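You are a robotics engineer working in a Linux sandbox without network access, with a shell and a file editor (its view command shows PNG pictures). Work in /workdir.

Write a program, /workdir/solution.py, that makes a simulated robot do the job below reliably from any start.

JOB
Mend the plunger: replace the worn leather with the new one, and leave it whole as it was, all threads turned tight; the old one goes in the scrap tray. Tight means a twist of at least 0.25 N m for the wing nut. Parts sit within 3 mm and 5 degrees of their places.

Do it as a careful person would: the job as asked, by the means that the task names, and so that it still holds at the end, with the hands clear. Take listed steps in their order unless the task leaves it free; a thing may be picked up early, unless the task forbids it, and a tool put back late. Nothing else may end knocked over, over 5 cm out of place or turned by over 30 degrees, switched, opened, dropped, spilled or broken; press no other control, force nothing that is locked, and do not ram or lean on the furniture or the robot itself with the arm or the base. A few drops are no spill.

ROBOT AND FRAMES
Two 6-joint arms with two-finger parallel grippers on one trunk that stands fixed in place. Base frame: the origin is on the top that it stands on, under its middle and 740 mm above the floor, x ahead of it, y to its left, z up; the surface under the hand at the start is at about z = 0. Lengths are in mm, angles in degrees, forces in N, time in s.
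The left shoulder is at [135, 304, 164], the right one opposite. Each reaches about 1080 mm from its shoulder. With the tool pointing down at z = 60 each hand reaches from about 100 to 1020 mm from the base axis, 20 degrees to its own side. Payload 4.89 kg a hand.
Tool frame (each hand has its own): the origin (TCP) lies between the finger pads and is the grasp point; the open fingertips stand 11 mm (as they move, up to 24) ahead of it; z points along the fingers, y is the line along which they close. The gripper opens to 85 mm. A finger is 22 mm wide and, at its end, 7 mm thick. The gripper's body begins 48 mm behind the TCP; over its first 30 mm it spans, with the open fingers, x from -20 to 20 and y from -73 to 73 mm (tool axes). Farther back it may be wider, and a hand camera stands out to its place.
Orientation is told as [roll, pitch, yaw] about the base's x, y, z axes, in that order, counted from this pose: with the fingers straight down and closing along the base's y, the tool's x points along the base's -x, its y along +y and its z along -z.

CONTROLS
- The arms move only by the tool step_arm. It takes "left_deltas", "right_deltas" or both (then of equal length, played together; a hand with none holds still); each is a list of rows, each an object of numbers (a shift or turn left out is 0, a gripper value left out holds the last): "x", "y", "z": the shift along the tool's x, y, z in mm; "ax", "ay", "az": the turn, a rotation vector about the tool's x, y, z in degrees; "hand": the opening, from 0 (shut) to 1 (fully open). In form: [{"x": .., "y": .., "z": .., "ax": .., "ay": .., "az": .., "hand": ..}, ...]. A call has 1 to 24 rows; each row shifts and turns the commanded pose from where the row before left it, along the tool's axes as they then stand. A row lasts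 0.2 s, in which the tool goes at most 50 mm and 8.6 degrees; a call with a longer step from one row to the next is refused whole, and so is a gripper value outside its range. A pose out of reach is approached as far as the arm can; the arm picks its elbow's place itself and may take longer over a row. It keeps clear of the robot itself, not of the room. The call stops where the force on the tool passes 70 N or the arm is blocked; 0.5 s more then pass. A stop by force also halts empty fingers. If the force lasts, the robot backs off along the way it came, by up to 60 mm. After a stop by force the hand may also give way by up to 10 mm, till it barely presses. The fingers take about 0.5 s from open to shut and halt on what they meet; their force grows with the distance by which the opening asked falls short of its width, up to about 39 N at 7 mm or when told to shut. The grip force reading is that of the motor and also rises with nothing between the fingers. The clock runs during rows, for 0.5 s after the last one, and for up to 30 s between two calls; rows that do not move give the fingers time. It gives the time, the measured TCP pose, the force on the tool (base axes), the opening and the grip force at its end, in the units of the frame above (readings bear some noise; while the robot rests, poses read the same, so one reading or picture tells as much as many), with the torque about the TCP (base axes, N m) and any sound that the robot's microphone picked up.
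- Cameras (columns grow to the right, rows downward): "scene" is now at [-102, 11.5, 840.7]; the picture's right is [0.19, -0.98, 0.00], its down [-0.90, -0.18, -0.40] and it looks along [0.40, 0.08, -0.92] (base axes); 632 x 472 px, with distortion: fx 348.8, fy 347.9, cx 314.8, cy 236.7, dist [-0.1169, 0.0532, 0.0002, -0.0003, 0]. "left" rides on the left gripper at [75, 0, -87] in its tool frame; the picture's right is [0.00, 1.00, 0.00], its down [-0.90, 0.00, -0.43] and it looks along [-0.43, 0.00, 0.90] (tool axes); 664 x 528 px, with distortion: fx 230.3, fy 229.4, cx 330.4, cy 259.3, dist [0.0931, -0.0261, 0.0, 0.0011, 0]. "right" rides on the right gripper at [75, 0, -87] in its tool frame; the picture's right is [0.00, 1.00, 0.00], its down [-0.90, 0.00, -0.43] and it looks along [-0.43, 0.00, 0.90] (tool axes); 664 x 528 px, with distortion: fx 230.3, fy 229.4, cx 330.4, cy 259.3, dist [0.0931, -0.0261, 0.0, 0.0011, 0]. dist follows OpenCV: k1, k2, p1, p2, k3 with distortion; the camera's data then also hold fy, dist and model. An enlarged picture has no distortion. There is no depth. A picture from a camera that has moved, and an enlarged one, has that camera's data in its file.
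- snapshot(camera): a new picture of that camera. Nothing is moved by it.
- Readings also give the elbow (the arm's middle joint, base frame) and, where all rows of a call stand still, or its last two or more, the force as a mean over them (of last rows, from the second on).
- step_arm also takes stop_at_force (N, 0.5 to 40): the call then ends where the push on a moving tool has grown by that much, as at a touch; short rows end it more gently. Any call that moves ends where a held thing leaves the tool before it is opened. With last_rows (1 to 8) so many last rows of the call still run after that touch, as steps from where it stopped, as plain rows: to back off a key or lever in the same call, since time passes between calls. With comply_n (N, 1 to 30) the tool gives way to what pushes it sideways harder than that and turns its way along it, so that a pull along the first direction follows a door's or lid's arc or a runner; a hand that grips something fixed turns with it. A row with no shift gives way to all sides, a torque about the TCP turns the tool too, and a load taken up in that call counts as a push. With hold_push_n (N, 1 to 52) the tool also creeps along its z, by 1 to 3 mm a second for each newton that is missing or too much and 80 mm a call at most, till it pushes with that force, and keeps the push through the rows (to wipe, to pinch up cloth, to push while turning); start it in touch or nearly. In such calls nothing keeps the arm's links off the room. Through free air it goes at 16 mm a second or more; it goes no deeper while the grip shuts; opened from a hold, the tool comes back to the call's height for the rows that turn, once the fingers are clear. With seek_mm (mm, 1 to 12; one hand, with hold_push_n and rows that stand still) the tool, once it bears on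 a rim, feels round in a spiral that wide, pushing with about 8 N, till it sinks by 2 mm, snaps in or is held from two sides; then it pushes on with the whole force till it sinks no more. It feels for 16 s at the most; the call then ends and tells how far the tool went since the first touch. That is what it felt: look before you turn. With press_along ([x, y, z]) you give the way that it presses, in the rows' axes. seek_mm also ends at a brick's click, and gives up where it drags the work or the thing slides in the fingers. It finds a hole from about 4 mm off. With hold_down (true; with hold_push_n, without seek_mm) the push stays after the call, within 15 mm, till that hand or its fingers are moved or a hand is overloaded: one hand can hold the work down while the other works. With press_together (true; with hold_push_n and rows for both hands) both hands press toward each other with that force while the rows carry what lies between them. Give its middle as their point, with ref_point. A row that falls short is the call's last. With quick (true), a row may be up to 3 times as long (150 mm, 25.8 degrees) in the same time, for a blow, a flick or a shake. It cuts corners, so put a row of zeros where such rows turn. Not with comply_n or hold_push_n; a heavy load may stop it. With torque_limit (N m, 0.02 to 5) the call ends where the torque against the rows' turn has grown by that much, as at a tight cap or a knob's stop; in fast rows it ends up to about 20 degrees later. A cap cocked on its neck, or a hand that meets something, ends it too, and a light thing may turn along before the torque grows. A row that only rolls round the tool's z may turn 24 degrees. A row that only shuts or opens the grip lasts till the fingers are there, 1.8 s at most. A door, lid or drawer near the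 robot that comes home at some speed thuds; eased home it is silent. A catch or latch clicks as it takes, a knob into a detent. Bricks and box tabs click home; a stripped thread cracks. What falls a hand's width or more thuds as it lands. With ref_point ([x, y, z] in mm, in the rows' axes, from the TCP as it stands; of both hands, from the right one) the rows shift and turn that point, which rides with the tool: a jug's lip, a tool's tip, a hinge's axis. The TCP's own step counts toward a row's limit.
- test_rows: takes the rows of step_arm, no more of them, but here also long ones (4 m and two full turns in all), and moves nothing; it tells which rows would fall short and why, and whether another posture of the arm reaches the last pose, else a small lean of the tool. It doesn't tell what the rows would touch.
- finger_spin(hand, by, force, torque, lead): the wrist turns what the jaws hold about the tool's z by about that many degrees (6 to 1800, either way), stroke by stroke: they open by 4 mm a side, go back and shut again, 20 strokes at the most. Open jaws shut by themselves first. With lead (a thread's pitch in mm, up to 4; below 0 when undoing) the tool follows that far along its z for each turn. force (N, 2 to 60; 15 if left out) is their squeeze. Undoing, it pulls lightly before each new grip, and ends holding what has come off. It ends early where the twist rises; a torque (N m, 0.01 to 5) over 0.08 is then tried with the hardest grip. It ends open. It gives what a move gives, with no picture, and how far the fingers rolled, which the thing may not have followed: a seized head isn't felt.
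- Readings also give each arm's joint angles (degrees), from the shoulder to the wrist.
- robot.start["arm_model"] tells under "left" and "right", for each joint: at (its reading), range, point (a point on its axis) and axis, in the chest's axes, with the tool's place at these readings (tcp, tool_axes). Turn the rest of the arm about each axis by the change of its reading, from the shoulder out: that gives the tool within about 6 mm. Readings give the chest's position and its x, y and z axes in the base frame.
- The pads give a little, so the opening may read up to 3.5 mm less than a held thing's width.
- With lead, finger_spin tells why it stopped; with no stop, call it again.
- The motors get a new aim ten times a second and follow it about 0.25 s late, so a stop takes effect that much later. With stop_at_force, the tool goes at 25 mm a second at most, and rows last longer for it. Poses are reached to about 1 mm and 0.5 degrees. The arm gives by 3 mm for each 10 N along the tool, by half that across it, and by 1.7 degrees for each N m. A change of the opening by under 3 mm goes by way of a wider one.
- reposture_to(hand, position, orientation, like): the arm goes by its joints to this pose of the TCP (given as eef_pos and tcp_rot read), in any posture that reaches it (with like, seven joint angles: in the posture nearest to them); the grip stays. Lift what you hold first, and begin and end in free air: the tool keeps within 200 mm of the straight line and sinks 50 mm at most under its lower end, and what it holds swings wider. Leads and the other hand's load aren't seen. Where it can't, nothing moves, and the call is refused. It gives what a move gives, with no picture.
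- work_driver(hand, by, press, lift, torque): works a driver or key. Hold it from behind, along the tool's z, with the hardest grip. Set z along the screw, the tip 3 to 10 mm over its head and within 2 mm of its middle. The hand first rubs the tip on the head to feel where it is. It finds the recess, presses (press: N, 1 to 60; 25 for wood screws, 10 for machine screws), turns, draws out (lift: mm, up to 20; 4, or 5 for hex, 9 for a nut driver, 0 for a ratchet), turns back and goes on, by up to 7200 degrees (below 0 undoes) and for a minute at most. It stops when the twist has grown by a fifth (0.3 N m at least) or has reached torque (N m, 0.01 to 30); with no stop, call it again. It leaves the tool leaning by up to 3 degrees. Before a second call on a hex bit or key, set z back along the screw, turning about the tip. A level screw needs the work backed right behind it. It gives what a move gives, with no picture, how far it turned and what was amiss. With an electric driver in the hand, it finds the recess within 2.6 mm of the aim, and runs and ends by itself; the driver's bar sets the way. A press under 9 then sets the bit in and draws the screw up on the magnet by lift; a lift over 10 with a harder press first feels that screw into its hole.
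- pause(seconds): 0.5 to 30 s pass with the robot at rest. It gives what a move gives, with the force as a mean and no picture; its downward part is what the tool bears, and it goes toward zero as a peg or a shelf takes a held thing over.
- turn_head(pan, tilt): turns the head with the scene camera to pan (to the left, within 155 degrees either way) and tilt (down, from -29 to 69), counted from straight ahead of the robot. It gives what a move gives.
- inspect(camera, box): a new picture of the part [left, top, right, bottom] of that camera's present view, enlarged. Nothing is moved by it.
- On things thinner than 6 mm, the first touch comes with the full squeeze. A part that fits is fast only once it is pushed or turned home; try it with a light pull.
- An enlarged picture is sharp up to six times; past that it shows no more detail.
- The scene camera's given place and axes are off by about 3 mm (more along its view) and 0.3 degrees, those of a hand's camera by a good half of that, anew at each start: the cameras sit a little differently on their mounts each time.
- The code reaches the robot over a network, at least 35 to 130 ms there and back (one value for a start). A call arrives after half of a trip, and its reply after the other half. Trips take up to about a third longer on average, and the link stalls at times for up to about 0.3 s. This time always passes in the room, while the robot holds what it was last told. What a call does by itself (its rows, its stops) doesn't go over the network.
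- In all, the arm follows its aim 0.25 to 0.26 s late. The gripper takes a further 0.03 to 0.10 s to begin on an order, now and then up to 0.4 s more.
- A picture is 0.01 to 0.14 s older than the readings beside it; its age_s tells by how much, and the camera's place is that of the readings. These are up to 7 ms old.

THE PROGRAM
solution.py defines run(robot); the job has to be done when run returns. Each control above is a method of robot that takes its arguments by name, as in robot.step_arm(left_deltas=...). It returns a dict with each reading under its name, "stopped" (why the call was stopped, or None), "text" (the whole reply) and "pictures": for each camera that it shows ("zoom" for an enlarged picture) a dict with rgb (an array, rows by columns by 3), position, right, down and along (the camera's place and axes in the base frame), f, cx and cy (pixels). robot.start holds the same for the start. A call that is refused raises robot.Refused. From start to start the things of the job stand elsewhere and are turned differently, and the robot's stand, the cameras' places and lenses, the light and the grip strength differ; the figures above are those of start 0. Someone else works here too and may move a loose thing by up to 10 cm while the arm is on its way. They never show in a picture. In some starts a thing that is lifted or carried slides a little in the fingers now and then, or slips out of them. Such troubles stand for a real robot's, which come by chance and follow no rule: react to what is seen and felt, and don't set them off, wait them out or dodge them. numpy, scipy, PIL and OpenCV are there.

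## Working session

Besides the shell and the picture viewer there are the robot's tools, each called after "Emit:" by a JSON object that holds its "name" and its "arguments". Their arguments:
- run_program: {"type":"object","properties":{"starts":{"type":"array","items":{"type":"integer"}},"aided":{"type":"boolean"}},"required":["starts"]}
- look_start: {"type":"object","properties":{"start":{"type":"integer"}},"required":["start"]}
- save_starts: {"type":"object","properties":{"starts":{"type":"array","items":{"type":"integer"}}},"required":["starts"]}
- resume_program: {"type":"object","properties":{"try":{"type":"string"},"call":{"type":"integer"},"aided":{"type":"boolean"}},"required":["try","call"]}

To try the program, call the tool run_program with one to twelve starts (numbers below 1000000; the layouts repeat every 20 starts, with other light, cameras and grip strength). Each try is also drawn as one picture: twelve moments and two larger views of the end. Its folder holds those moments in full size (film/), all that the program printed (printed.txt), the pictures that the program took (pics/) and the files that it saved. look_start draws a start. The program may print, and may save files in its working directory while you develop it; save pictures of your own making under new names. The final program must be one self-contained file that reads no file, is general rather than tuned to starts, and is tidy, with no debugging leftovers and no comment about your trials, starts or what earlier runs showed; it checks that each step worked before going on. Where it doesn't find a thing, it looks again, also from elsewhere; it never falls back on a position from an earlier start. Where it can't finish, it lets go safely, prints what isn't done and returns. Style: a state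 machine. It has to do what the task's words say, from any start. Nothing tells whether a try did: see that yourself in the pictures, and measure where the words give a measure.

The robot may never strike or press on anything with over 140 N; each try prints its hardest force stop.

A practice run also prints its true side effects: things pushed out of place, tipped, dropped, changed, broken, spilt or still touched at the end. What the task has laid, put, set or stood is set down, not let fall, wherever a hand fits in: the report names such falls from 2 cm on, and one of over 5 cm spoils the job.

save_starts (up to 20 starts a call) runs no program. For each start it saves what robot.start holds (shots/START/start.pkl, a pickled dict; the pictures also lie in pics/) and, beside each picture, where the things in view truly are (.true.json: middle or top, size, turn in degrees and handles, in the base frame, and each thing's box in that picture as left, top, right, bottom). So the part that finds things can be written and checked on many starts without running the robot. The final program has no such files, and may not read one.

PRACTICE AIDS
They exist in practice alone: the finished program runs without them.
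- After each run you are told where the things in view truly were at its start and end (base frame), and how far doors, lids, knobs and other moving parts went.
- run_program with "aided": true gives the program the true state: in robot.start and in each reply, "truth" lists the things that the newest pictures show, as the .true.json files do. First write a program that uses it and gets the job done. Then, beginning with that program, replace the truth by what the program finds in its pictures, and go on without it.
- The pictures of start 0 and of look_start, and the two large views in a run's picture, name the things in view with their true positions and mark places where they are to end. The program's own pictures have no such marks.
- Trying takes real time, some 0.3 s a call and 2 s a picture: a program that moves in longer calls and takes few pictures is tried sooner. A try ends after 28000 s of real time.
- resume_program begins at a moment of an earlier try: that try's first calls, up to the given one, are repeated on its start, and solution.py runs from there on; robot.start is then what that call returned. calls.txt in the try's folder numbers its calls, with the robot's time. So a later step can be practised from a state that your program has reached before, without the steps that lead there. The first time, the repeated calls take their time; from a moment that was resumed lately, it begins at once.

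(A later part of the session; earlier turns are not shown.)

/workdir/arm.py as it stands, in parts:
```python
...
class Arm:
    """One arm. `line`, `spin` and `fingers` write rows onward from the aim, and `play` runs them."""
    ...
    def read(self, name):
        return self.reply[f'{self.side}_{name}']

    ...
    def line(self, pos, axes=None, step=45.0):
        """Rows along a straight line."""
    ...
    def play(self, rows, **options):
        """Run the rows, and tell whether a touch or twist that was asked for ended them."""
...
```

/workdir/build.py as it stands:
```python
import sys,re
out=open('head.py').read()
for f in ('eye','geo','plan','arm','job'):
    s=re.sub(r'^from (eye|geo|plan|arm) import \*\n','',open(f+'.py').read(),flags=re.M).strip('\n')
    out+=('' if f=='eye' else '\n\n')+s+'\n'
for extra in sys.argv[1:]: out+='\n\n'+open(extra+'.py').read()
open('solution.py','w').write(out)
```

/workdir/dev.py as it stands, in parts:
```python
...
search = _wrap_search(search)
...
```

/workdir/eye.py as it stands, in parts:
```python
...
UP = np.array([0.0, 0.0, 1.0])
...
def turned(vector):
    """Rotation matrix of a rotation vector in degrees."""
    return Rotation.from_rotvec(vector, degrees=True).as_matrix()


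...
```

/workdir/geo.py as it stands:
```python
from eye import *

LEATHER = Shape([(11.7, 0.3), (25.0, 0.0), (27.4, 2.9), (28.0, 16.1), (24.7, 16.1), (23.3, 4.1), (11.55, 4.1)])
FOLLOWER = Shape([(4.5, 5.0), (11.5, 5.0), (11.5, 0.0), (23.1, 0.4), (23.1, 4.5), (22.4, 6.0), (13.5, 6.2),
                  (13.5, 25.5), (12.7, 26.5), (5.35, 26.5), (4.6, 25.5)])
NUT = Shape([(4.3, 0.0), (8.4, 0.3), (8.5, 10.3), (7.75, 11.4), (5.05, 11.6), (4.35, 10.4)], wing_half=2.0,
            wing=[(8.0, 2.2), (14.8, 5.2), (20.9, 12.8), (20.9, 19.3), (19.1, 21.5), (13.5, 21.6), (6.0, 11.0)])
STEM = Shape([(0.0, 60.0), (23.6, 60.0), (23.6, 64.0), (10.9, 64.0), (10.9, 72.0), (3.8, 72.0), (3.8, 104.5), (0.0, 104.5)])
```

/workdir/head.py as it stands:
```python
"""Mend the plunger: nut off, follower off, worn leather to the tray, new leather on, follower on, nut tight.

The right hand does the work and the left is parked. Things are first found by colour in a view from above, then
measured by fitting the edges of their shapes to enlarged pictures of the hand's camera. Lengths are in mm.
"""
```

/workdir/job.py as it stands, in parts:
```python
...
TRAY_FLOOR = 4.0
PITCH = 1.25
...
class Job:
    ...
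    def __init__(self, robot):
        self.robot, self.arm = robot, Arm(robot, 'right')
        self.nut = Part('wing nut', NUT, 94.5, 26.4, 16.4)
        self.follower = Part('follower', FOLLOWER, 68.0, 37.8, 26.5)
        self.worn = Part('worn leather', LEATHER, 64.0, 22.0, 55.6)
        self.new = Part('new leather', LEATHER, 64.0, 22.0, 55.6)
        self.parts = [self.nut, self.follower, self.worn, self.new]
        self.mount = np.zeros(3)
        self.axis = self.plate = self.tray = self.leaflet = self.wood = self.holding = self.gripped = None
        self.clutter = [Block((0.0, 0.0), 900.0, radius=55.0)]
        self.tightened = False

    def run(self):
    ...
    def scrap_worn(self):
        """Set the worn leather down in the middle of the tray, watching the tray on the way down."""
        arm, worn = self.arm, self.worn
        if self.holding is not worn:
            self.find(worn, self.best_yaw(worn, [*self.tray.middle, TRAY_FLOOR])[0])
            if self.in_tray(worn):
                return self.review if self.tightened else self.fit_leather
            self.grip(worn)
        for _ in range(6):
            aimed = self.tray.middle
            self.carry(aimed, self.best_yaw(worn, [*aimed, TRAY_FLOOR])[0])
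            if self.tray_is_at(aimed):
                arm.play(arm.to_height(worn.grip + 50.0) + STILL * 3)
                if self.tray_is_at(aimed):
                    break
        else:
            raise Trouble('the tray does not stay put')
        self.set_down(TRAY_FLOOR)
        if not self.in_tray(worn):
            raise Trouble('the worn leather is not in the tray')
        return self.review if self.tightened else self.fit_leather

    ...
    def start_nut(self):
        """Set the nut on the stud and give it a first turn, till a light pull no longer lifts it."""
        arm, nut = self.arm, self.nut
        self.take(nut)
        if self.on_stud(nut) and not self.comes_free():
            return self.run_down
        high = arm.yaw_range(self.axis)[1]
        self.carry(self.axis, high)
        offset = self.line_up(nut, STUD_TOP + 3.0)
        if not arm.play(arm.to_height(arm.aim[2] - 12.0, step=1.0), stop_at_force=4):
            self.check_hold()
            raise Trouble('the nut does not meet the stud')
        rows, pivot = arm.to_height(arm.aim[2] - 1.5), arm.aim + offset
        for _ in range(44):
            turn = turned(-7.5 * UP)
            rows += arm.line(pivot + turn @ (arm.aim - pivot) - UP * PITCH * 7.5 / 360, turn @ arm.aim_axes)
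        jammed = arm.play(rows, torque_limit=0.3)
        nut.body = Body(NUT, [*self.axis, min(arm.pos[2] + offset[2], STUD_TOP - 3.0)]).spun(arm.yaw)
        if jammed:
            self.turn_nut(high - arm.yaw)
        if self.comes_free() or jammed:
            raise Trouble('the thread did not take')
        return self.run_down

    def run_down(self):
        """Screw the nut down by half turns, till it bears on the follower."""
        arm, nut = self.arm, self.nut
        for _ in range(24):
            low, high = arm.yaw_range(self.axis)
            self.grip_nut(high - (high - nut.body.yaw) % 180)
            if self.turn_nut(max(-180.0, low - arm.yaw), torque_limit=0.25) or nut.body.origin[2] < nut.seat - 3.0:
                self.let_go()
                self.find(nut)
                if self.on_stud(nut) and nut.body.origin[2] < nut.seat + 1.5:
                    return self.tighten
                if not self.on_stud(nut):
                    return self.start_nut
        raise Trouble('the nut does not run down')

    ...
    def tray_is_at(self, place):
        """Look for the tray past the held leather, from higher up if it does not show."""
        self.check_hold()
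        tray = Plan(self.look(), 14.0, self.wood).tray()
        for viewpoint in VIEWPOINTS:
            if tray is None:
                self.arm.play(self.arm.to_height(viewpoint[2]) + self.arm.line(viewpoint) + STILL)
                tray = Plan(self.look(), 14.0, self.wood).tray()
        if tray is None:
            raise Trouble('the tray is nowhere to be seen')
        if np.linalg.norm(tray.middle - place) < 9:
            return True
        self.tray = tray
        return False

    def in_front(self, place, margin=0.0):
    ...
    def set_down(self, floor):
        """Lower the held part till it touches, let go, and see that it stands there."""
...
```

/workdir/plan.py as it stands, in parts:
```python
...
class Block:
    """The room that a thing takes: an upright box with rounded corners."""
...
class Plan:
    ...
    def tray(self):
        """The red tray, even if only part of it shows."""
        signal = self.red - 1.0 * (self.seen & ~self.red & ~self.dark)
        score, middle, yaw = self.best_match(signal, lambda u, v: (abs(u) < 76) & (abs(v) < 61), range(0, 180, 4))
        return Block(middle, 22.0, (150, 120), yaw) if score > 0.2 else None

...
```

```bash
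cd /workdir
grep "fit_leather\|fit_follower\|start_nut\|tighten\|review" runs/016_start1/data/log.txt | grep -v "close_in\|^  S.*measure" | cut -c1-250 | sed 's/stopped in row/STOP/; s/(right hand): the force on the tool changed by as mu//' | cut -c1-200; grep "  V " runs/016_start1/data/log.txt | tail -22
```

```text
M 208 settle<grip<take<slide_on<fit_leather [264.3, 136.9, 22.2] e[-0.   0.   0.2] y132 F[0.8, -0.5, -0.1] T0.01 o73.6   
M 209 close_on<grip<take<slide_on<fit_leather [263.9, 136.5, 22.3] e[-0.4 -0.4  0.3] y132 F[-0.4, -0.4, 0.3] T0.02 o56.0   
M 212 fly<carry<slide_on<fit_leather [250.4, 2.1, 160.0] e[0.3 2.1 0. ] y132 F[-0.1, 0.2, 0.3] T0.01 o56.0 ([250.0, 2.0, 145.0], 153.0, 0)  
  S pic18 in_hand<line_up<slide_on<fit_leather [250.4   2.1 137.5] y131 t0.1 q0.87
M 217 settle<line_up<slide_on<fit_leather [249.8, 2.0, 97.5] e[-0.3  2.   0. ] y132 F[0.0, 0.3, 0.3] T0.02 o56.0 ([250.0, 2.0, 83.0], 153.0, 0)  
M 217 settle<line_up<slide_on<fit_leather [250.8, 1.1, 97.3] e[ 0.7  1.1 -0.2] y132 F[-0.2, -0.3, 0.3] T0.0 o56.0 ([251.0, 1.0, 83.0], 153.0, 0)  
M 218 settle<line_up<slide_on<fit_leather [250.7, 1.1, 97.3] e[ 0.6  1.1 -0.2] y132 F[0.5, 0.0, -0.4] T-0.06 o56.0 ([251.0, 1.0, 83.0], 153.0, 0)  
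M 219 settle<line_up<slide_on<fit_leather [249.8, 0.4, 97.4] e[-0.3  0.4 -0.1] y132 F[-0.1, 0.4, 0.3] T0.02 o56.0 ([250.0, 0.0, 83.0], 153.0, 0)  
M 221 slide_on<fit_leather [250.0, -0.5, 86.4] e[ 0.  -0.7  3.9] y132 F[-1.2, -0.3, 0.8] T0.0 o56.0 ([250.0, -1.0, 72.0], 153.0, 0) STOP 6 c 
M 222 let_go<slide_on<fit_leather [250.3, -0.4, 126.1] e[ 0.3  0.1 -0.3] y132 F[0.3, 0.2, 0.8] T0.03 o73.6   
M 232 settle<grip<take<slide_on<fit_follower [152.3, 113.8, 36.6] e[-0.5  0.  -1.2] y132 F[0.3, -0.5, 1.4] T-0.03 o44.5   
M 233 close_on<grip<take<slide_on<fit_follower [152.3, 113.8, 36.7] e[-0.4  0.  -0.9] y132 F[-1.2, 0.4, -0.1] T-0.01 o26.4   
M 236 fly<carry<slide_on<fit_follower [250.4, 1.1, 160.4] e[0.3 1.1 0.4] y132 F[0.0, 0.3, -0.7] T-0.03 o26.4 ([251.0, 1.0, 137.0], -90.0, 0)  
  S pic22 in_hand<line_up<slide_on<fit_follower [250.7   0.8 123.6] y132 t0.2 q0.89
M 238 settle<line_up<slide_on<fit_follower [249.2, 0.1, 139.8] e[-0.6 -0.2  0.5] y132 F[0.5, 0.3, -0.7] T0.02 o26.4 ([250.0, 0.0, 116.0], -90.0, 0)  
M 239 settle<line_up<slide_on<fit_follower [250.0, 1.2, 139.2] e[ 0.2  0.9 -0.1] y132 F[0.1, -0.3, -0.7] T-0.02 o26.4 ([250.0, 0.0, 116.0], -90.0, 0)  
M 240 settle<line_up<slide_on<fit_follower [250.0, 1.2, 139.3] e[0.2 0.9 0. ] y132 F[-0.5, -0.4, -1.2] T-0.01 o26.4 ([250.0, 0.0, 116.0], -90.0, 0)  
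M 241 settle<line_up<slide_on<fit_follower [249.4, 0.2, 139.2] e[-0.4 -0.1 -0.1] y132 F[0.5, -0.1, -2.3] T0.02 o26.4 ([250.0, 0.0, 116.0], -90.0, 0)  
M 245 slide_on<fit_follower [249.6, -0.2, 104.7] e[-0.  -0.4  3.9] y132 F[-0.8, -0.1, -0.6] T-0.01 o26.4 ([250.0, -1.0, 81.0], -91.0, 0) STOP 16  
M 246 let_go<slide_on<fit_follower [249.6, -0.1, 144.9] e[0.  0.1 0.2] y132 F[0.2, -0.5, 0.3] T0.02 o44.4   
M 258 settle<grip<take<start_nut [363.5, 19.1, 25.7] e[-0.7 -1.1 -0.7] y68 F[0.1, -0.5, -0.5] T0.01 o34.1   
M 258 settle<grip<take<start_nut [363.9, 19.6, 25.7] e[-0.3 -0.6 -0.7] y68 F[-0.3, -0.7, -0.7] T-0.03 o34.1   
M 259 close_on<grip<take<start_nut [363.9, 19.6, 25.6] e[-0.2 -0.3 -0.5] y68 F[0.6, 1.1, 0.1] T0.02 o17.0   
M 263 fly<carry<start_nut [251.4, 0.8, 160.6] e[1.3 0.8 0.6] y219 F[0.9, -0.4, 0.4] T0.02 o17.0 ([251.0, 1.0, 146.0], -141.0, 0)  
  S pic26 in_hand<line_up<start_nut [250.8   0.4 135.6] y-142 t0.2 q0.63
M 266 settle<line_up<start_nut [252.8, 0.6, 132.1] e[ 2.1  0.2 -0.4] y219 F[-0.2, -0.7, -0.5] T-0.02 o17.0 ([253.0, 1.0, 118.0], -142.0, 0)  
M 267 settle<line_up<start_nut [252.0, 1.5, 132.2] e[ 1.3  1.1 -0.3] y219 F[0.3, -0.2, 0.8] T0.03 o17.0 ([252.0, 1.0, 118.0], -142.0, 0)  
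M 268 settle<line_up<start_nut [251.2, 0.6, 132.6] e[0.5 0.2 0.1] y219 F[0.3, 0.2, -0.3] T0.01 o17.0 ([251.0, 1.0, 119.0], -142.0, 0)  
M 269 settle<line_up<start_nut [251.3, 0.7, 132.7] e[0.6 0.3 0.2] y219 F[1.0, -0.4, 0.3] T-0.04 o17.0 ([251.0, 1.0, 119.0], -142.0, 0)  
M 269 settle<line_up<start_nut [249.8, 0.7, 132.8] e[-0.9  0.3  0.3] y219 F[-0.1, -0.7, -0.1] T-0.02 o17.0 ([250.0, 1.0, 119.0], -142.0, 0)  
M 270 settle<line_up<start_nut [249.8, 0.7, 132.8] e[-0.9  0.3  0.3] y219 F[-0.2, -0.1, -0.3] T0.0 o17.0 ([250.0, 1.0, 119.0], -142.0, 0)  
M 271 settle<line_up<start_nut [250.4, 0.0, 132.7] e[-0.3 -0.4  0.2] y219 F[0.1, 0.4, -0.3] T-0.02 o17.0 ([250.0, 0.0, 118.0], -142.0, 0)  
M 273 start_nut [250.1, -0.1, 127.5] e[-0.5 -0.3  6.9] y219 F[-1.5, 1.4, -0.3] T0.01 o17.0 ([250.0, 0.0, 113.0], -142.0, 0) STOP 6 c 
M 278 start_nut [250.1, -0.2, 127.2] e[ 0.3 -0.3  2.3] y-112 F[-3.5, -2.7, 5.1] T0.05 o17.0 ([250.0, 0.0, 113.0], 129.0, 0)  
M 284 start_nut [250.0, -0.1, 126.5] e[ 0.2 -0.2  1.6] y-112 F[-5.3, -1.1, 1.1] T0.02 o17.0 ([250.0, 0.0, 112.0], 41.0, 0)  
M 289 start_nut [250.4, -0.2, 126.2] e[ 0.6 -0.3  1.3] y-112 F[-5.6, -0.7, 0.0] T0.05 o17.0 ([250.0, 0.0, 112.0], -46.0, 0)  
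M 293 start_nut [250.1, -0.0, 125.8] e[ 0.3 -0.1  0.9] y-112 F[-4.1, 0.6, -2.5] T0.0 o15.9 ([250.0, 0.0, 112.0], -91.0, 0)  
M 294 comes_free<start_nut [250.1, -0.0, 125.9] e[ 0.3 -0.1 -2.5] y-112 F[-3.2, 2.9, -9.0] T-0.03 o15.9 ([250.0, 0.0, 112.0], -91.0, 0)  
M 295 comes_free<start_nut [250.1, -0.0, 125.9] e[ 0.3 -0.1  1. ] y-112 F[-3.5, 3.1, -2.3] T-0.02 o15.9 ([250.0, 0.0, 112.0], -91.0, 0)  
M 378 grip_nut<tighten [249.9, -0.1, 161.9] e[-0.2 -0.1  0.2] y170 F[0.2, -1.0, 0.5] T-0.01 o52.8   
M 380 settle<grip_nut<tighten [250.7, -0.6, 120.5] e[ 0.6 -0.6 -1. ] y170 F[0.9, -0.1, 0.1] T0.04 o52.8   
M 381 settle<grip_nut<tighten [249.8, -0.2, 121.6] e[-0.3 -0.2  0.1] y170 F[0.6, 0.4, -0.6] T0.04 o52.8   
M 383 close_on<grip_nut<tighten [250.0, -0.0, 121.8] e[0.  0.1 0.3] y170 F[0.5, 2.1, 1.8] T-0.01 o16.7   
M 384 tighten [250.6, -0.2, 121.7] e[ 0.6 -0.1  0.2] y163 F[-0.6, 2.7, 0.7] T0.04 o16.7 ([250.0, 0.0, 105.0], 170.0, 0)  
M 385 tighten [250.5, -0.2, 121.6] e[ 0.5 -0.1  0.1] y156 F[0.1, -0.2, -1.0] T-0.06 o16.3 ([250.0, 0.0, 105.0], 170.0, 0)  
M 387 tighten [250.5, -0.3, 121.6] e[ 0.5 -0.2  0.1] y149 F[-0.1, -0.6, -0.5] T-0.01 o16.1 ([250.0, 0.0, 105.0], 170.0, 0)  
M 388 tighten [249.9, -0.1, 121.6] e[-0.1 -0.   0.1] y142 F[-0.7, 0.2, -0.4] T0.14 o16.1 ([250.0, 0.0, 105.0], 168.0, 0)  
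M 390 tighten [249.9, -0.1, 121.6] e[-0.1 -0.   0.1] y135 F[0.7, -0.4, -0.1] T0.15 o16.1 ([250.0, 0.0, 105.0], 162.0, 0)  
M 391 tighten [249.9, -0.0, 121.6] e[-0.1  0.1  0.1] y128 F[0.7, 0.0, -0.3] T0.14 o16.1 ([250.0, 0.0, 105.0], 155.0, 0)  
M 392 tighten [249.9, -0.0, 121.6] e[-0.1  0.1  0.1] y121 F[-0.5, -0.9, 0.9] T0.33 o16.1 ([250.0, 0.0, 105.0], 148.0, 0)  
M 394 tighten [249.8, -0.0, 121.6] e[-0.2  0.1  0.1] y114 F[0.6, -0.7, -0.5] T0.18 o16.1 ([250.0, 0.0, 105.0], 142.0, 0)  
M 395 tighten [249.8, 0.1, 121.5] e[-0.2  0.2 -0. ] y107 F[0.4, 0.5, 0.5] T0.31 o16.4 ([250.0, 0.0, 105.0], 136.0, 0)  
M 397 tighten [249.8, 0.1, 121.5] e[-0.2  0.2 -0. ] y100 F[1.4, 1.2, -0.2] T0.4 o16.4 ([250.0, 0.0, 105.0], 129.0, 0)  
M 398 tighten [249.8, 0.1, 121.5] e[-0.2  0.2 -0. ] y93 F[-0.1, 0.7, -0.2] T0.69 o16.4 ([250.0, 0.0, 105.0], 123.0, 0)  
M 400 tighten [249.8, 0.1, 121.5] e[-0.2  0.2 -0. ] y86 F[0.6, 0.9, 0.1] T0.67 o16.7 ([250.0, 0.0, 105.0], 117.0, 0)  
M 401 let_go<tighten [249.9, -0.1, 162.3] e[-0.1 -0.   0.8] y86 F[0.0, -0.5, 1.0] T0.01 o34.8   
M 403 fly<review [249.6, 0.0, 149.8] e[-0.5 -0.  -0.2] y0 F[0.6, -0.5, 0.5] T0.02 o34.8   
M 409 fly<review [177.5, -139.7, 280.1] e[ 2.5 -2.2  0.1] y0 F[-1.1, 0.2, -0.1] T-0.02 o34.8   
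  S pic33 pick_out<review [ 172.2 -137.8    4. ] y0 t0.0 q0.87
M 412 review [176.9, -139.0, 299.9] e[ 1.5 -1.2 -0.1] y0 F[-0.1, 0.6, 0.1] T-0.02 o34.8   
  V measure wing nut [364.3  20.2  10.8] y-112 t0.0 true ([364.0, 20.0, 11.0], 68.0, 0)
  V measure follower [250.1  -0.1  81.7] y0 t0.1 true ([250.0, 0.0, 81.0], -90.0, 0)
  V measure follower [152.9 113.8  13.2] y90 t0.0 true ([153.0, 114.0, 13.0], -90.0, 0)
  V measure worn leather [250.8   0.2  72. ] y1 t0.1 true ([251.0, 0.0, 72.0], -90.0, 0)
  V measure worn leather [ 172.6 -137.3   12. ] y131 t0.0 true ([173.0, -137.0, 12.0], -90.0, 0)
  V measure new leather [264.2 136.8   8.1] y0 t0.0 true ([264.0, 137.0, 8.0], 153.0, 0)
  V measure new leather [264.3 136.9   8. ] y-0 t0.0 true ([264.0, 137.0, 8.0], 153.0, 0)
  V in_hand new leather [250.4   2.1 145.6] y131 t0.1 true ([250.0, 2.0, 145.0], 153.0, 0)
  V measure new leather [250.5  -0.2  72.3] y-1 t0.0 true ([251.0, 0.0, 72.0], 153.0, 0)
  V measure follower [152.9 114.   13.2] y90 t0.0 true ([153.0, 114.0, 13.0], -90.0, 0)
  V measure follower [152.8 113.8  13.2] y90 t0.0 true ([153.0, 114.0, 13.0], -90.0, 0)
  V in_hand follower [250.7   0.9 136.9] y132 t0.2 true ([251.0, 1.0, 137.0], -90.0, 0)
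  V measure follower [250.   -0.5  81.6] y0 t0.2 true ([250.0, -1.0, 81.0], -91.0, 0)
  V measure wing nut [364.8  20.3  10.8] y-112 t0.0 true ([364.0, 20.0, 11.0], 68.0, 0)
  V measure wing nut [364.2  20.2  10.8] y-112 t0.0 true ([364.0, 20.0, 11.0], 68.0, 0)
  V in_hand wing nut [250.8   0.4 146.4] y-142 t0.2 true ([251.0, 1.0, 146.0], -142.0, 0)
  V measure wing nut [250.1   0.  106.3] y-11 t0.0 true ([250.0, 0.0, 105.0], 170.0, 0)
  V measure wing nut [250.1   0.  105.9] y-10 t0.0 true ([250.0, 0.0, 105.0], 170.0, 0)
  V measure new leather [250.6  -0.1  72.1] y-1 t0.3 true ([251.0, 0.0, 72.0], 151.0, 0)
  V measure follower [250.4  -0.6  80.5] y-0 t0.4 true ([250.0, -1.0, 81.0], -94.0, 0)
  V measure wing nut [250.1   0.  106.1] y116 t0.0 true ([250.0, 0.0, 105.0], 117.0, 0)
  V pick_out worn leather [ 172.2 -137.8   12.1] y0 t0.0 true ([173.0, -137.0, 12.0], -90.0, 0)
```

View /workdir/runs/016_start1/film.png

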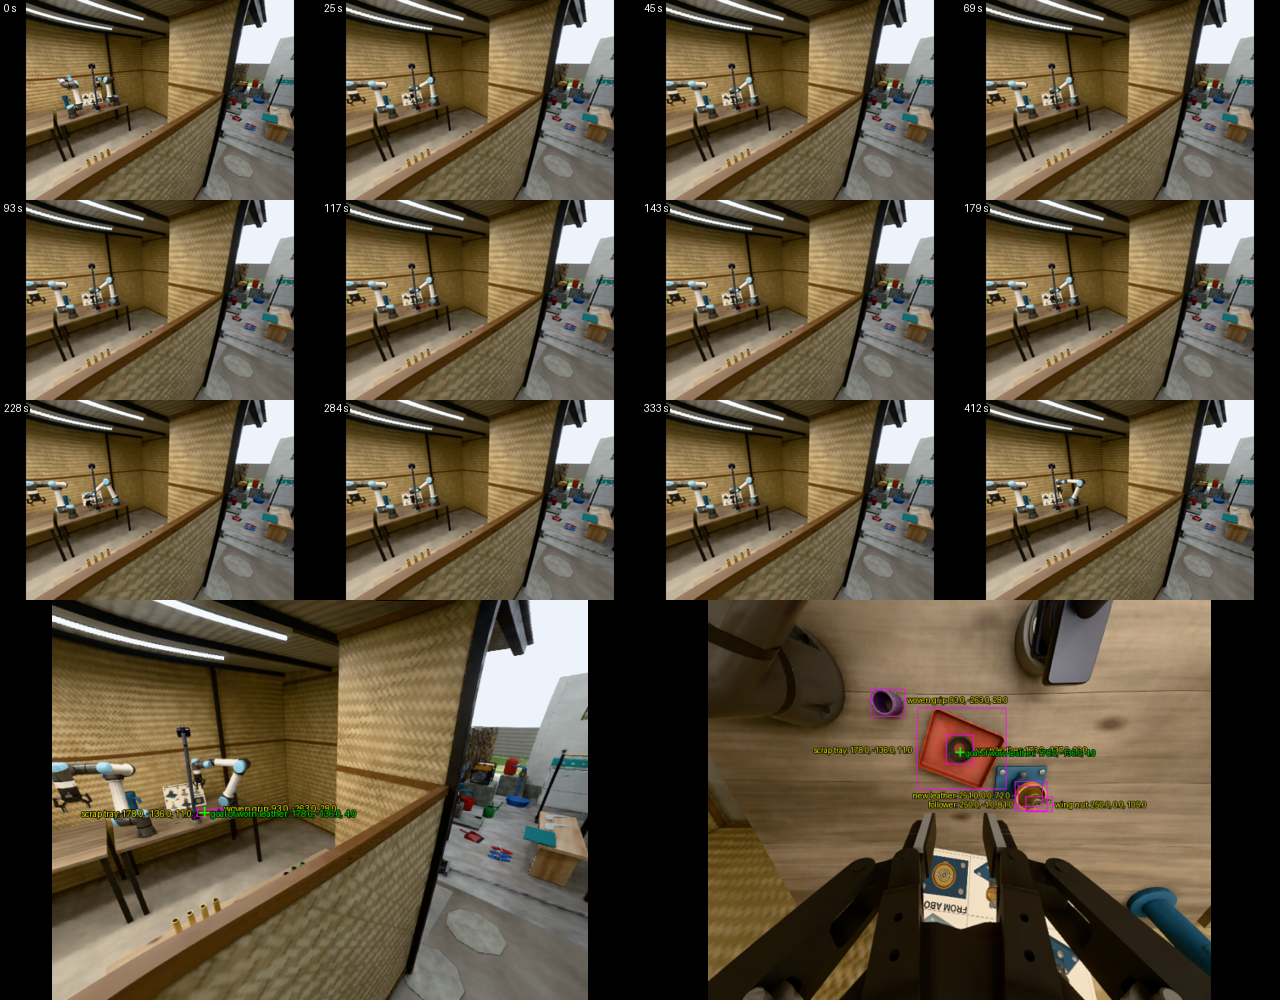

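```bash
cd /workdir; for r in 0 1 2 3; do echo == $r; grep "turn_nut<run_down" runs/016_start$r/data/log.txt | awk '{print $2,$6,$(NF>20?0:0)}' | sed 's/M [0-9]* turn_nut<run_down//; s/e\[[^]]*\]//; s/stopped in row/STOP/' | cut -c1-130 | tail -3; grep "^M [0-9]* tighten" runs/016_start$r/data/log.txt | sed 's/.* T\([-0-9.]*\) .*], \([-0-9.]*\), .*/\1@\2/' | tr '\n' ' '; echo; grep -c "seek\|slide_on<fit_leather \[" runs/016_start$r/data/log.txt; grep "  S " runs/016_start$r/data/log.txt | sed 's/.*pic[0-9]* \([a-z_]*\)[^ ]*<\([a-z_]*\) .* q/\1.\2=/; s/.*pic[0-9]* \([a-z_]*\) .* q/\1=/' | sed 's/measure/m/' | tr '\n' ' '; echo; done
```

```text
== 0
336 122.5]  [299.9, 149.8, 122.5]  y-105 F[-1.3, -0.7, 3.1] T0.02 o16.8 ([300.0, 150.0, 106.0], 73.0, 0)  
342 121.9]  [299.8, 149.6, 121.9]  y-105 F[-3.8, -1.1, 2.4] T0.08 o16.8 ([300.0, 150.0, 105.0], -107.0, 0)  
349 121.0]  [299.5, 150.2, 121.0]  y-105 F[0.5, -0.7, 0.7] T-0.16 o15.7 ([300.0, 150.0, 105.0], 168.0, 0) STOP 7 (right hand): the
0.07@168.0 0.02@168.0 0.07@168.0 0.18@166.0 0.18@160.0 0.34@153.0 0.32@147.0 0.45@140.0 0.41@134.0 0.56@128.0 0.63@122.0 0.66@115.0 
14
pick_out.survey=0.72 pick_out.survey=0.92 calibrate=0.52 calibrate=0.58 calibrate=0.50 calibrate=0.51 m.unscrew=0.79 m.lay_nut=0.83 m.lay_follower=0.88 m.lay_follower=0.89 m.scrap_worn=0.90 m.scrap_worn=0.90 m.fit_leather=0.95 m.fit_leather=0.95 in_hand.fit_leather=0.87 m.fit_leather=0.93 m.fit_follower=0.93 m.fit_follower=0.93 in_hand.fit_follower=0.79 m.fit_follower=0.93 m.start_nut=0.80 m.start_nut=0.80 in_hand.start_nut=0.73 m.run_down=0.72 m.tighten=0.78 m.review=0.85 m.review=0.74 m.review=0.69 pick_out.review=0.87 
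== 1
355 122.5]  [249.8, -0.2, 122.5]  y-112 F[-0.4, -0.2, 3.5] T0.04 o15.5 ([250.0, 0.0, 106.0], 90.0, 0)  
362 121.0]  [250.0, -0.2, 121.0]  y-112 F[0.2, 0.1, -0.2] T-0.04 o15.6 ([250.0, 0.0, 106.0], -89.0, 0)  
368 120.9]  [249.9, 0.0, 120.9]  y-112 F[-0.3, 0.6, -0.2] T-0.12 o15.6 ([250.0, 0.0, 105.0], 170.0, 0) STOP 5 (right hand): the to
0.04@170.0 -0.06@170.0 -0.01@170.0 0.14@168.0 0.15@162.0 0.14@155.0 0.33@148.0 0.18@142.0 0.31@136.0 0.4@129.0 0.69@123.0 0.67@117.0 
15
pick_out.survey=0.85 pick_out.survey=0.95 calibrate=0.44 calibrate=0.56 calibrate=0.47 calibrate=0.48 m.unscrew=0.80 m.lay_nut=0.74 m.lay_follower=0.88 m.lay_follower=0.93 m.scrap_worn=0.90 m.scrap_worn=0.92 m.fit_leather=0.96 m.fit_leather=0.96 in_hand.fit_leather=0.87 m.fit_leather=0.93 m.fit_follower=0.94 m.fit_follower=0.94 in_hand.fit_follower=0.89 m.fit_follower=0.92 m.start_nut=0.81 m.start_nut=0.79 in_hand.start_nut=0.63 m.run_down=0.69 m.tighten=0.77 m.review=0.86 m.review=0.72 m.review=0.69 pick_out.review=0.87 
== 2
364 122.2]  [200.0, -0.6, 122.2]  y-106 F[-3.1, -4.0, 3.4] T0.02 o16.7 ([200.0, 0.0, 106.0], 72.0, 0)  
370 121.4]  [199.9, 0.0, 121.4]  y-106 F[-3.5, 2.4, 0.5] T0.03 o16.9 ([200.0, 0.0, 105.0], -109.0, 0)  
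377 120.9]  [200.1, -0.1, 120.9]  y-106 F[0.7, 0.4, -0.1] T-0.18 o15.4 ([200.0, 0.0, 105.0], 169.0, 0) STOP 6 (right hand): the to
0.04@169.0 0.0@169.0 0.03@169.0 0.21@166.0 0.28@160.0 0.29@154.0 0.24@148.0 0.33@141.0 0.36@135.0 0.74@129.0 0.54@122.0 
25
pick_out.survey=0.81 pick_out.survey=0.98 calibrate=0.59 calibrate=0.71 calibrate=0.62 calibrate=0.67 m.unscrew=0.84 m.lay_nut=0.78 m.lay_follower=0.82 m.lay_follower=0.91 m.scrap_worn=0.86 m.scrap_worn=0.83 m.fit_leather=0.03 pick_out.fit_leather=0.12 pick_out.fit_leather=0.22 pick_out.fit_leather=0.49 pick_out.fit_leather=0.98 m.fit_leather=0.92 m.fit_leather=0.92 in_hand.fit_leather=0.80 m.fit_leather=0.91 m.fit_follower=0.90 m.fit_follower=0.89 in_hand.fit_follower=0.84 m.fit_follower=0.85 m.start_nut=0.81 m.start_nut=0.81 in_hand.start_nut=0.72 m.run_down=0.73 m.tighten=0.81 m.review=0.90 m.review=0.75 m.review=0.66 pick_out.review=0.88 
== 3
336 122.9]  [200.1, 50.0, 122.9]  y-102 F[0.1, -0.6, 2.3] T0.01 o15.8 ([200.0, 50.0, 106.0], -125.0, 0)  
342 121.6]  [199.9, 50.1, 121.6]  y-102 F[0.0, -0.5, 1.9] T0.02 o15.6 ([200.0, 50.0, 105.0], 55.0, 0)  
348 120.7]  [199.9, 49.9, 120.7]  y-102 F[0.3, 0.2, -0.9] T-0.17 o15.4 ([200.0, 50.0, 105.0], -13.0, 0) STOP 4 (right hand): the t
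-0.01@-13.0 -0.02@-13.0 0.04@-13.0 0.11@-15.0 0.19@-22.0 0.26@-28.0 0.24@-34.0 0.32@-41.0 0.41@-47.0 0.39@-53.0 0.65@-60.0 0.74@-66.0 
13
pick_out.survey=0.82 pick_out.survey=0.93 calibrate=0.52 calibrate=0.62 calibrate=0.52 calibrate=0.56 m.unscrew=0.78 m.lay_nut=0.78 m.lay_follower=0.91 m.lay_follower=0.94 m.scrap_worn=0.90 m.scrap_worn=0.87 m.fit_leather=0.94 m.fit_leather=0.93 in_hand.fit_leather=0.85 m.fit_leather=0.92 m.fit_follower=0.94 m.fit_follower=0.93 in_hand.fit_follower=0.83 m.fit_follower=0.89 m.start_nut=0.77 m.start_nut=0.78 in_hand.start_nut=0.74 m.run_down=0.67 m.tighten=0.74 m.review=0.84 m.review=0.70 m.review=0.65 pick_out.review=0.83 
```

```bash
cd /workdir; cat > ed.py <<'E'
import re
class F:
    def __init__(s,name): s.name=name; s.s=open(name).read()
    def sub(s,name,new):
        m=re.search(r'^    def %s\(.*?(?=^    def |^    @|^    # |^\ndef |^\nclass |\Z)'%name,s.s,flags=re.S|re.M); assert m,name
        s.s=s.s[:m.start()]+(new.strip('\n')+'\n\n' if new else '')+s.s[m.end():]
        s.s=s.s.replace('\n\n\n\n','\n\n\n')
    def rep(s,a,b):
        assert a in s.s,a
        s.s=s.s.replace(a,b)
    def save(s): open(s.name,'w').write(s.s.rstrip('\n')+'\n')
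E
python - <<'E'
from ed import F
j=F('job.py')
j.rep("""        self.set_down(TRAY_FLOOR)
""","""        arm.play(arm.line([*self.tray.middle, arm.aim[2]]))
        self.set_down(TRAY_FLOOR)
""")
j.rep("""        if np.linalg.norm(tray.middle - place) < 9:
            return True
        self.tray = tray
        return False
""","""        self.tray = tray
        return np.linalg.norm(tray.middle - place) < 10
""")
j.rep("nut.body.origin[2] < nut.seat + 1.5:","nut.body.origin[2] < nut.seat + 2.5:")
j.rep("""        for _ in range(44):
            turn = turned(-7.5 * UP)
            rows += arm.line(pivot + turn @ (arm.aim - pivot) - UP * PITCH * 7.5 / 360, turn @ arm.aim_axes)
""","""        for _ in range(46):
            turn = turned(-7.2 * UP)
            rows += arm.line(pivot + turn @ (arm.aim - pivot) - UP * PITCH * 7.2 / 360, turn @ arm.aim_axes)
""")
j.rep("""        self.clutter = [Block((0.0, 0.0), 900.0, radius=55.0)]
""","""        self.clutter = [Block((0.0, 0.0), 900.0, radius=55.0)]
        self.clutter += [Block(Arm(robot, side).base, 260.0, radius=85.0) for side in ('left', 'right')]
""")
j.save()
E
python build.py dev
```

```text
(no output)
```

Emit:
{"name": "run_program", "arguments": {"starts": [4,5,6,7,8,9,10,11,12,13,14,15], "aided": true}}

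```text
start 4: the program ran to its end; ended at 398 s after 229 calls; force stops 0; side effects: none; picture: runs/017_start4/film.png
truly, at the start (base frame, mm): new leather middle [354.0, 318.0, 8.0], turned 145.0 degrees; follower middle [300.0, 150.0, 81.0], turned -90.0 degrees; wing nut middle [300.0, 150.0, 105.0], turned -90.0 degrees; worn leather middle [300.0, 150.0, 72.0], turned -90.0 degrees; leaflet middle [595.0, 58.0, 133.0], turned -106.0 degrees; pump barrel middle [662.0, 580.0, 140.0], turned -55.0 degrees; scrap tray middle [251.0, -24.0, 11.0], turned -58.0 degrees
truly, at the end (base frame, mm): new leather middle [300.0, 150.0, 72.0], turned 143.0 degrees; follower middle [300.0, 150.0, 81.0], turned -94.0 degrees; wing nut middle [300.0, 150.0, 105.0], turned 116.0 degrees; worn leather middle [254.0, -25.0, 12.0], turned -90.0 degrees; scrap tray top [251.0, -24.0, 4.0], turned -58.0 degrees; scrap tray middle [251.0, -24.0, 11.0], turned -58.0 degrees; woven grip middle [110.0, -170.0, 28.0], turned -77.0 degrees; leaflet middle [595.0, 58.0, 133.0], turned -106.0 degrees
The plunger is mended and the worn leather lies in the scrap tray.

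start 5: the program ran to its end; ended at 422 s after 238 calls; force stops 0; side effects: none; picture: runs/017_start5/film.png
truly, at the start (base frame, mm): new leather middle [260.0, 250.0, 8.0], turned -178.0 degrees; follower middle [250.0, 100.0, 81.0], turned -90.0 degrees; worn leather middle [250.0, 100.0, 72.0], turned -90.0 degrees; scrap tray top [334.0, -115.0, 4.0], turned -59.0 degrees; pump barrel middle [612.0, 530.0, 140.0], turned -55.0 degrees; leaflet middle [597.0, 106.0, 133.0], turned -107.0 degrees; scrap tray middle [334.0, -115.0, 11.0], turned -59.0 degrees
truly, at the end (base frame, mm): new leather middle [249.0, 100.0, 72.0], turned 180.0 degrees; follower middle [250.0, 100.0, 81.0], turned -95.0 degrees; wing nut middle [250.0, 100.0, 105.0], turned 110.0 degrees; worn leather middle [335.0, -115.0, 12.0], turned -89.0 degrees; scrap tray top [334.0, -115.0, 4.0], turned -59.0 degrees; scrap tray middle [334.0, -115.0, 11.0], turned -59.0 degrees; leaflet middle [597.0, 106.0, 133.0], turned -107.0 degrees; woven grip middle [60.0, -220.0, 28.0], turned -77.0 degrees
The plunger is mended and the worn leather lies in the scrap tray.

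start 6: the program ran to its end; ended at 247 s after 151 calls; force stops 0; side effects: none; picture: runs/017_start6/film.png
truly, at the start (base frame, mm): new leather middle [243.0, 346.0, 8.0], turned -78.0 degrees; follower middle [300.0, 100.0, 81.0], turned -90.0 degrees; wing nut middle [300.0, 100.0, 105.0], turned -90.0 degrees; worn leather middle [300.0, 100.0, 72.0], turned -90.0 degrees; scrap tray top [291.0, -105.0, 4.0], turned -115.0 degrees; leaflet middle [515.0, 122.0, 133.0], turned -90.0 degrees; pump barrel middle [662.0, 530.0, 140.0], turned -55.0 degrees; scrap tray middle [291.0, -105.0, 11.0], turned -115.0 degrees
truly, at the end (base frame, mm): new leather middle [289.0, 375.0, 8.0], turned -77.0 degrees; follower middle [300.0, 228.0, 13.0], turned -111.0 degrees; wing nut middle [185.0, 100.0, 11.0], turned 68.0 degrees; worn leather middle [293.0, -105.0, 12.0], turned -90.0 degrees; scrap tray top [291.0, -105.0, 4.0], turned -115.0 degrees; leaflet middle [515.0, 122.0, 133.0], turned -90.0 degrees
lay_follower: the follower slipped out of the fingers
fit_leather: the place is out of reach
fit_leather: the place is out of reach
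fit_leather: the place is out of reach
fit_leather: the place is out of reach
fit_leather: the place is out of reach
fit_leather: the place is out of reach
Not done: fit leather, fit follower, start nut, run down, tighten, review

start 7: the program ran to its end; ended at 412 s after 241 calls; force stops 0; side effects: none; picture: runs/017_start7/film.png
truly, at the start (base frame, mm): new leather middle [325.0, 174.0, 8.0], turned -163.0 degrees; follower middle [300.0, 0.0, 81.0], turned -90.0 degrees; wing nut middle [300.0, 0.0, 105.0], turned -90.0 degrees; worn leather middle [300.0, 0.0, 72.0], turned -90.0 degrees; scrap tray top [370.0, -153.0, 4.0], turned -64.0 degrees; leaflet middle [620.0, -78.0, 133.0], turned -104.0 degrees; pump barrel middle [662.0, 430.0, 140.0], turned -55.0 degrees; scrap tray middle [370.0, -153.0, 11.0], turned -64.0 degrees
truly, at the end (base frame, mm): new leather middle [300.0, 1.0, 72.0], turned -165.0 degrees; follower middle [300.0, 0.0, 81.0], turned -94.0 degrees; wing nut middle [300.0, 0.0, 105.0], turned 108.0 degrees; worn leather middle [372.0, -156.0, 12.0], turned -90.0 degrees; scrap tray top [370.0, -153.0, 4.0], turned -64.0 degrees; scrap tray middle [370.0, -153.0, 11.0], turned -64.0 degrees; leaflet middle [620.0, -78.0, 133.0], turned -104.0 degrees; woven grip middle [116.0, -310.0, 28.0], turned -68.0 degrees
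review: the place is out of reach
The plunger is mended and the worn leather lies in the scrap tray.

start 8: the program ran to its end; ended at 407 s after 232 calls; force stops 0; side effects: none; picture: runs/017_start8/film.png
truly, at the start (base frame, mm): new leather middle [484.0, 18.0, 8.0], turned 67.0 degrees; follower middle [300.0, 0.0, 81.0], turned -90.0 degrees; wing nut middle [300.0, 0.0, 105.0], turned -90.0 degrees; worn leather middle [300.0, 0.0, 72.0], turned -90.0 degrees; scrap tray top [286.0, -215.0, 4.0], turned -105.0 degrees; leaflet middle [679.0, 5.0, 133.0], turned -82.0 degrees
truly, at the end (base frame, mm): new leather middle [300.0, 0.0, 72.0], turned 65.0 degrees; follower middle [300.0, 0.0, 81.0], turned -93.0 degrees; wing nut middle [300.0, 0.0, 105.0], turned 110.0 degrees; worn leather middle [288.0, -219.0, 12.0], turned -89.0 degrees; scrap tray top [286.0, -215.0, 4.0], turned -105.0 degrees; scrap tray middle [286.0, -215.0, 11.0], turned -105.0 degrees; woven grip middle [116.0, -310.0, 28.0], turned -68.0 degrees
lay_follower: the part slipped out of the fingers
The plunger is mended and the worn leather lies in the scrap tray.

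start 9: the program ran to its end; ended at 229 s after 136 calls; force stops 0; side effects: none; picture: runs/017_start9/film.png
truly, at the start (base frame, mm): new leather middle [390.0, 358.0, 8.0], turned -19.0 degrees; follower middle [300.0, 150.0, 81.0], turned -90.0 degrees; wing nut middle [300.0, 150.0, 105.0], turned -90.0 degrees; worn leather middle [300.0, 150.0, 72.0], turned -90.0 degrees; scrap tray top [261.0, -22.0, 4.0], turned -123.0 degrees; pump barrel middle [662.0, 580.0, 140.0], turned -55.0 degrees; leaflet middle [597.0, 79.0, 133.0], turned -100.0 degrees; scrap tray middle [261.0, -22.0, 11.0], turned -123.0 degrees
truly, at the end (base frame, mm): new leather middle [394.0, 276.0, 8.0], turned -18.0 degrees; follower middle [301.0, 281.0, 13.0], turned -90.0 degrees; wing nut middle [186.0, 150.0, 11.0], turned 89.0 degrees; worn leather middle [262.0, -23.0, 12.0], turned -90.0 degrees; leaflet middle [597.0, 79.0, 133.0], turned -100.0 degrees; pump barrel middle [662.0, 580.0, 140.0], turned -55.0 degrees
fit_leather: the place is out of reach
fit_leather: the place is out of reach
fit_leather: the place is out of reach
fit_leather: the place is out of reach
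fit_leather: the place is out of reach
fit_leather: the place is out of reach
Not done: fit leather, fit follower, start nut, run down, tighten, review

start 10: the program ran to its end; ended at 413 s after 234 calls; force stops 0; side effects: none; picture: runs/017_start10/film.png
truly, at the start (base frame, mm): new leather middle [348.0, 160.0, 8.0], turned 53.0 degrees; follower middle [250.0, 50.0, 81.0], turned -90.0 degrees; wing nut middle [250.0, 50.0, 105.0], turned -90.0 degrees; worn leather middle [250.0, 50.0, 72.0], turned -90.0 degrees; leaflet middle [555.0, 122.0, 133.0], turned -106.0 degrees; pump barrel middle [612.0, 480.0, 140.0], turned -55.0 degrees
truly, at the end (base frame, mm): new leather middle [250.0, 50.0, 72.0], turned 51.0 degrees; follower middle [250.0, 50.0, 81.0], turned -95.0 degrees; wing nut middle [250.0, 50.0, 105.0], turned 114.0 degrees; worn leather middle [167.0, -122.0, 12.0], turned -88.0 degrees; scrap tray top [168.0, -121.0, 4.0], turned -88.0 degrees; scrap tray middle [168.0, -121.0, 11.0], turned -88.0 degrees; woven grip middle [60.0, -270.0, 28.0], turned -77.0 degrees
The plunger is mended and the worn leather lies in the scrap tray.

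start 11: the program ran to its end; ended at 410 s after 238 calls; force stops 0; side effects: none; picture: runs/017_start11/film.png
truly, at the start (base frame, mm): new leather middle [292.0, 185.0, 8.0], turned -87.0 degrees; follower middle [300.0, 50.0, 81.0], turned -90.0 degrees; wing nut middle [300.0, 50.0, 105.0], turned -90.0 degrees; worn leather middle [300.0, 50.0, 72.0], turned -90.0 degrees; scrap tray top [341.0, -209.0, 4.0], turned -85.0 degrees; leaflet middle [612.0, -3.0, 133.0], turned -107.0 degrees; pump barrel middle [662.0, 480.0, 140.0], turned -55.0 degrees; scrap tray middle [341.0, -209.0, 11.0], turned -85.0 degrees
truly, at the end (base frame, mm): new leather middle [300.0, 49.0, 72.0], turned -80.0 degrees; follower middle [299.0, 50.0, 81.0], turned -88.0 degrees; wing nut middle [300.0, 50.0, 105.0], turned -66.0 degrees; worn leather middle [344.0, -210.0, 12.0], turned -89.0 degrees; scrap tray top [341.0, -209.0, 4.0], turned -85.0 degrees; scrap tray middle [341.0, -209.0, 11.0], turned -85.0 degrees; woven grip middle [110.0, -270.0, 28.0], turned -77.0 degrees; leaflet middle [612.0, -3.0, 133.0], turned -107.0 degrees
The plunger is mended and the worn leather lies in the scrap tray.

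start 12: the program ran to its end; ended at 417 s after 240 calls; force stops 0; side effects: none; picture: runs/017_start12/film.png
truly, at the start (base frame, mm): new leather middle [203.0, 261.0, 8.0], turned -117.0 degrees; follower middle [250.0, 150.0, 81.0], turned -90.0 degrees; wing nut middle [250.0, 150.0, 105.0], turned -90.0 degrees; worn leather middle [250.0, 150.0, 72.0], turned -90.0 degrees; scrap tray top [178.0, -15.0, 4.0], turned -112.0 degrees; leaflet middle [598.0, 115.0, 133.0], turned -82.0 degrees; pump barrel middle [612.0, 580.0, 140.0], turned -55.0 degrees; scrap tray middle [178.0, -15.0, 11.0], turned -112.0 degrees
truly, at the end (base frame, mm): new leather middle [250.0, 150.0, 72.0], turned -118.0 degrees; follower middle [250.0, 150.0, 81.0], turned -89.0 degrees; wing nut middle [250.0, 150.0, 105.0], turned 118.0 degrees; worn leather middle [180.0, -18.0, 12.0], turned -90.0 degrees; scrap tray top [178.0, -15.0, 4.0], turned -112.0 degrees; scrap tray middle [178.0, -15.0, 11.0], turned -112.0 degrees; woven grip middle [60.0, -170.0, 28.0], turned -77.0 degrees
The plunger is mended and the worn leather lies in the scrap tray.

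start 13: the program ran to its end; ended at 429 s after 250 calls; force stops 0; side effects: none; picture: runs/017_start13/film.png
truly, at the start (base frame, mm): new leather middle [347.0, 54.0, 8.0], turned 77.0 degrees; follower middle [250.0, 0.0, 81.0], turned -90.0 degrees; worn leather middle [250.0, 0.0, 72.0], turned -90.0 degrees; leaflet middle [558.0, -94.0, 133.0], turned -101.0 degrees; pump barrel middle [612.0, 430.0, 140.0], turned -55.0 degrees
truly, at the end (base frame, mm): new leather middle [250.0, -1.0, 72.0], turned 74.0 degrees; follower middle [250.0, 0.0, 81.0], turned -93.0 degrees; wing nut middle [250.0, 0.0, 105.0], turned 105.0 degrees; worn leather middle [196.0, -175.0, 12.0], turned -90.0 degrees; scrap tray top [198.0, -174.0, 4.0], turned -95.0 degrees; scrap tray middle [198.0, -174.0, 11.0], turned -95.0 degrees; woven grip middle [93.0, -263.0, 28.0], turned -54.0 degrees; leaflet middle [558.0, -94.0, 133.0], turned -101.0 degrees
The plunger is mended and the worn leather lies in the scrap tray.

start 14: the program ran to its end; ended at 392 s after 228 calls; force stops 0; side effects: none; picture: runs/017_start14/film.png
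truly, at the start (base frame, mm): new leather middle [267.0, 232.0, 8.0], turned -55.0 degrees; scrap tray top [278.0, -82.0, 4.0], turned -123.0 degrees; pump barrel middle [562.0, 480.0, 140.0], turned -55.0 degrees; leaflet middle [553.0, 86.0, 133.0], turned -75.0 degrees; scrap tray middle [278.0, -82.0, 11.0], turned -123.0 degrees
truly, at the end (base frame, mm): new leather middle [201.0, 50.0, 72.0], turned -57.0 degrees; follower middle [201.0, 50.0, 81.0], turned -94.0 degrees; wing nut middle [200.0, 50.0, 105.0], turned 124.0 degrees; worn leather middle [284.0, -85.0, 12.0], turned -90.0 degrees; scrap tray top [278.0, -82.0, 4.0], turned -123.0 degrees; scrap tray middle [278.0, -82.0, 11.0], turned -123.0 degrees; leaflet middle [553.0, 86.0, 133.0], turned -75.0 degrees; woven grip middle [10.0, -270.0, 28.0], turned -77.0 degrees
The plunger is mended and the worn leather lies in the scrap tray.

start 15: the program ran to its end; ended at 389 s after 224 calls; force stops 0; side effects: none; picture: runs/017_start15/film.png
truly, at the start (base frame, mm): new leather middle [257.0, 363.0, 8.0], turned -87.0 degrees; follower middle [300.0, 100.0, 81.0], turned -90.0 degrees; worn leather middle [300.0, 100.0, 72.0], turned -90.0 degrees; pump barrel middle [662.0, 530.0, 140.0], turned -55.0 degrees; leaflet middle [591.0, 95.0, 133.0], turned -92.0 degrees; scrap tray middle [264.0, -52.0, 11.0], turned -117.0 degrees
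truly, at the end (base frame, mm): new leather middle [301.0, 100.0, 72.0], turned -90.0 degrees; follower middle [300.0, 99.0, 81.0], turned -93.0 degrees; wing nut middle [300.0, 100.0, 105.0], turned 119.0 degrees; worn leather middle [268.0, -53.0, 12.0], turned -90.0 degrees; scrap tray top [264.0, -52.0, 4.0], turned -117.0 degrees; scrap tray middle [264.0, -52.0, 11.0], turned -117.0 degrees; woven grip middle [110.0, -220.0, 28.0], turned -77.0 degrees; leaflet middle [591.0, 95.0, 133.0], turned -92.0 degrees
The plunger is mended and the worn leather lies in the scrap tray.
```

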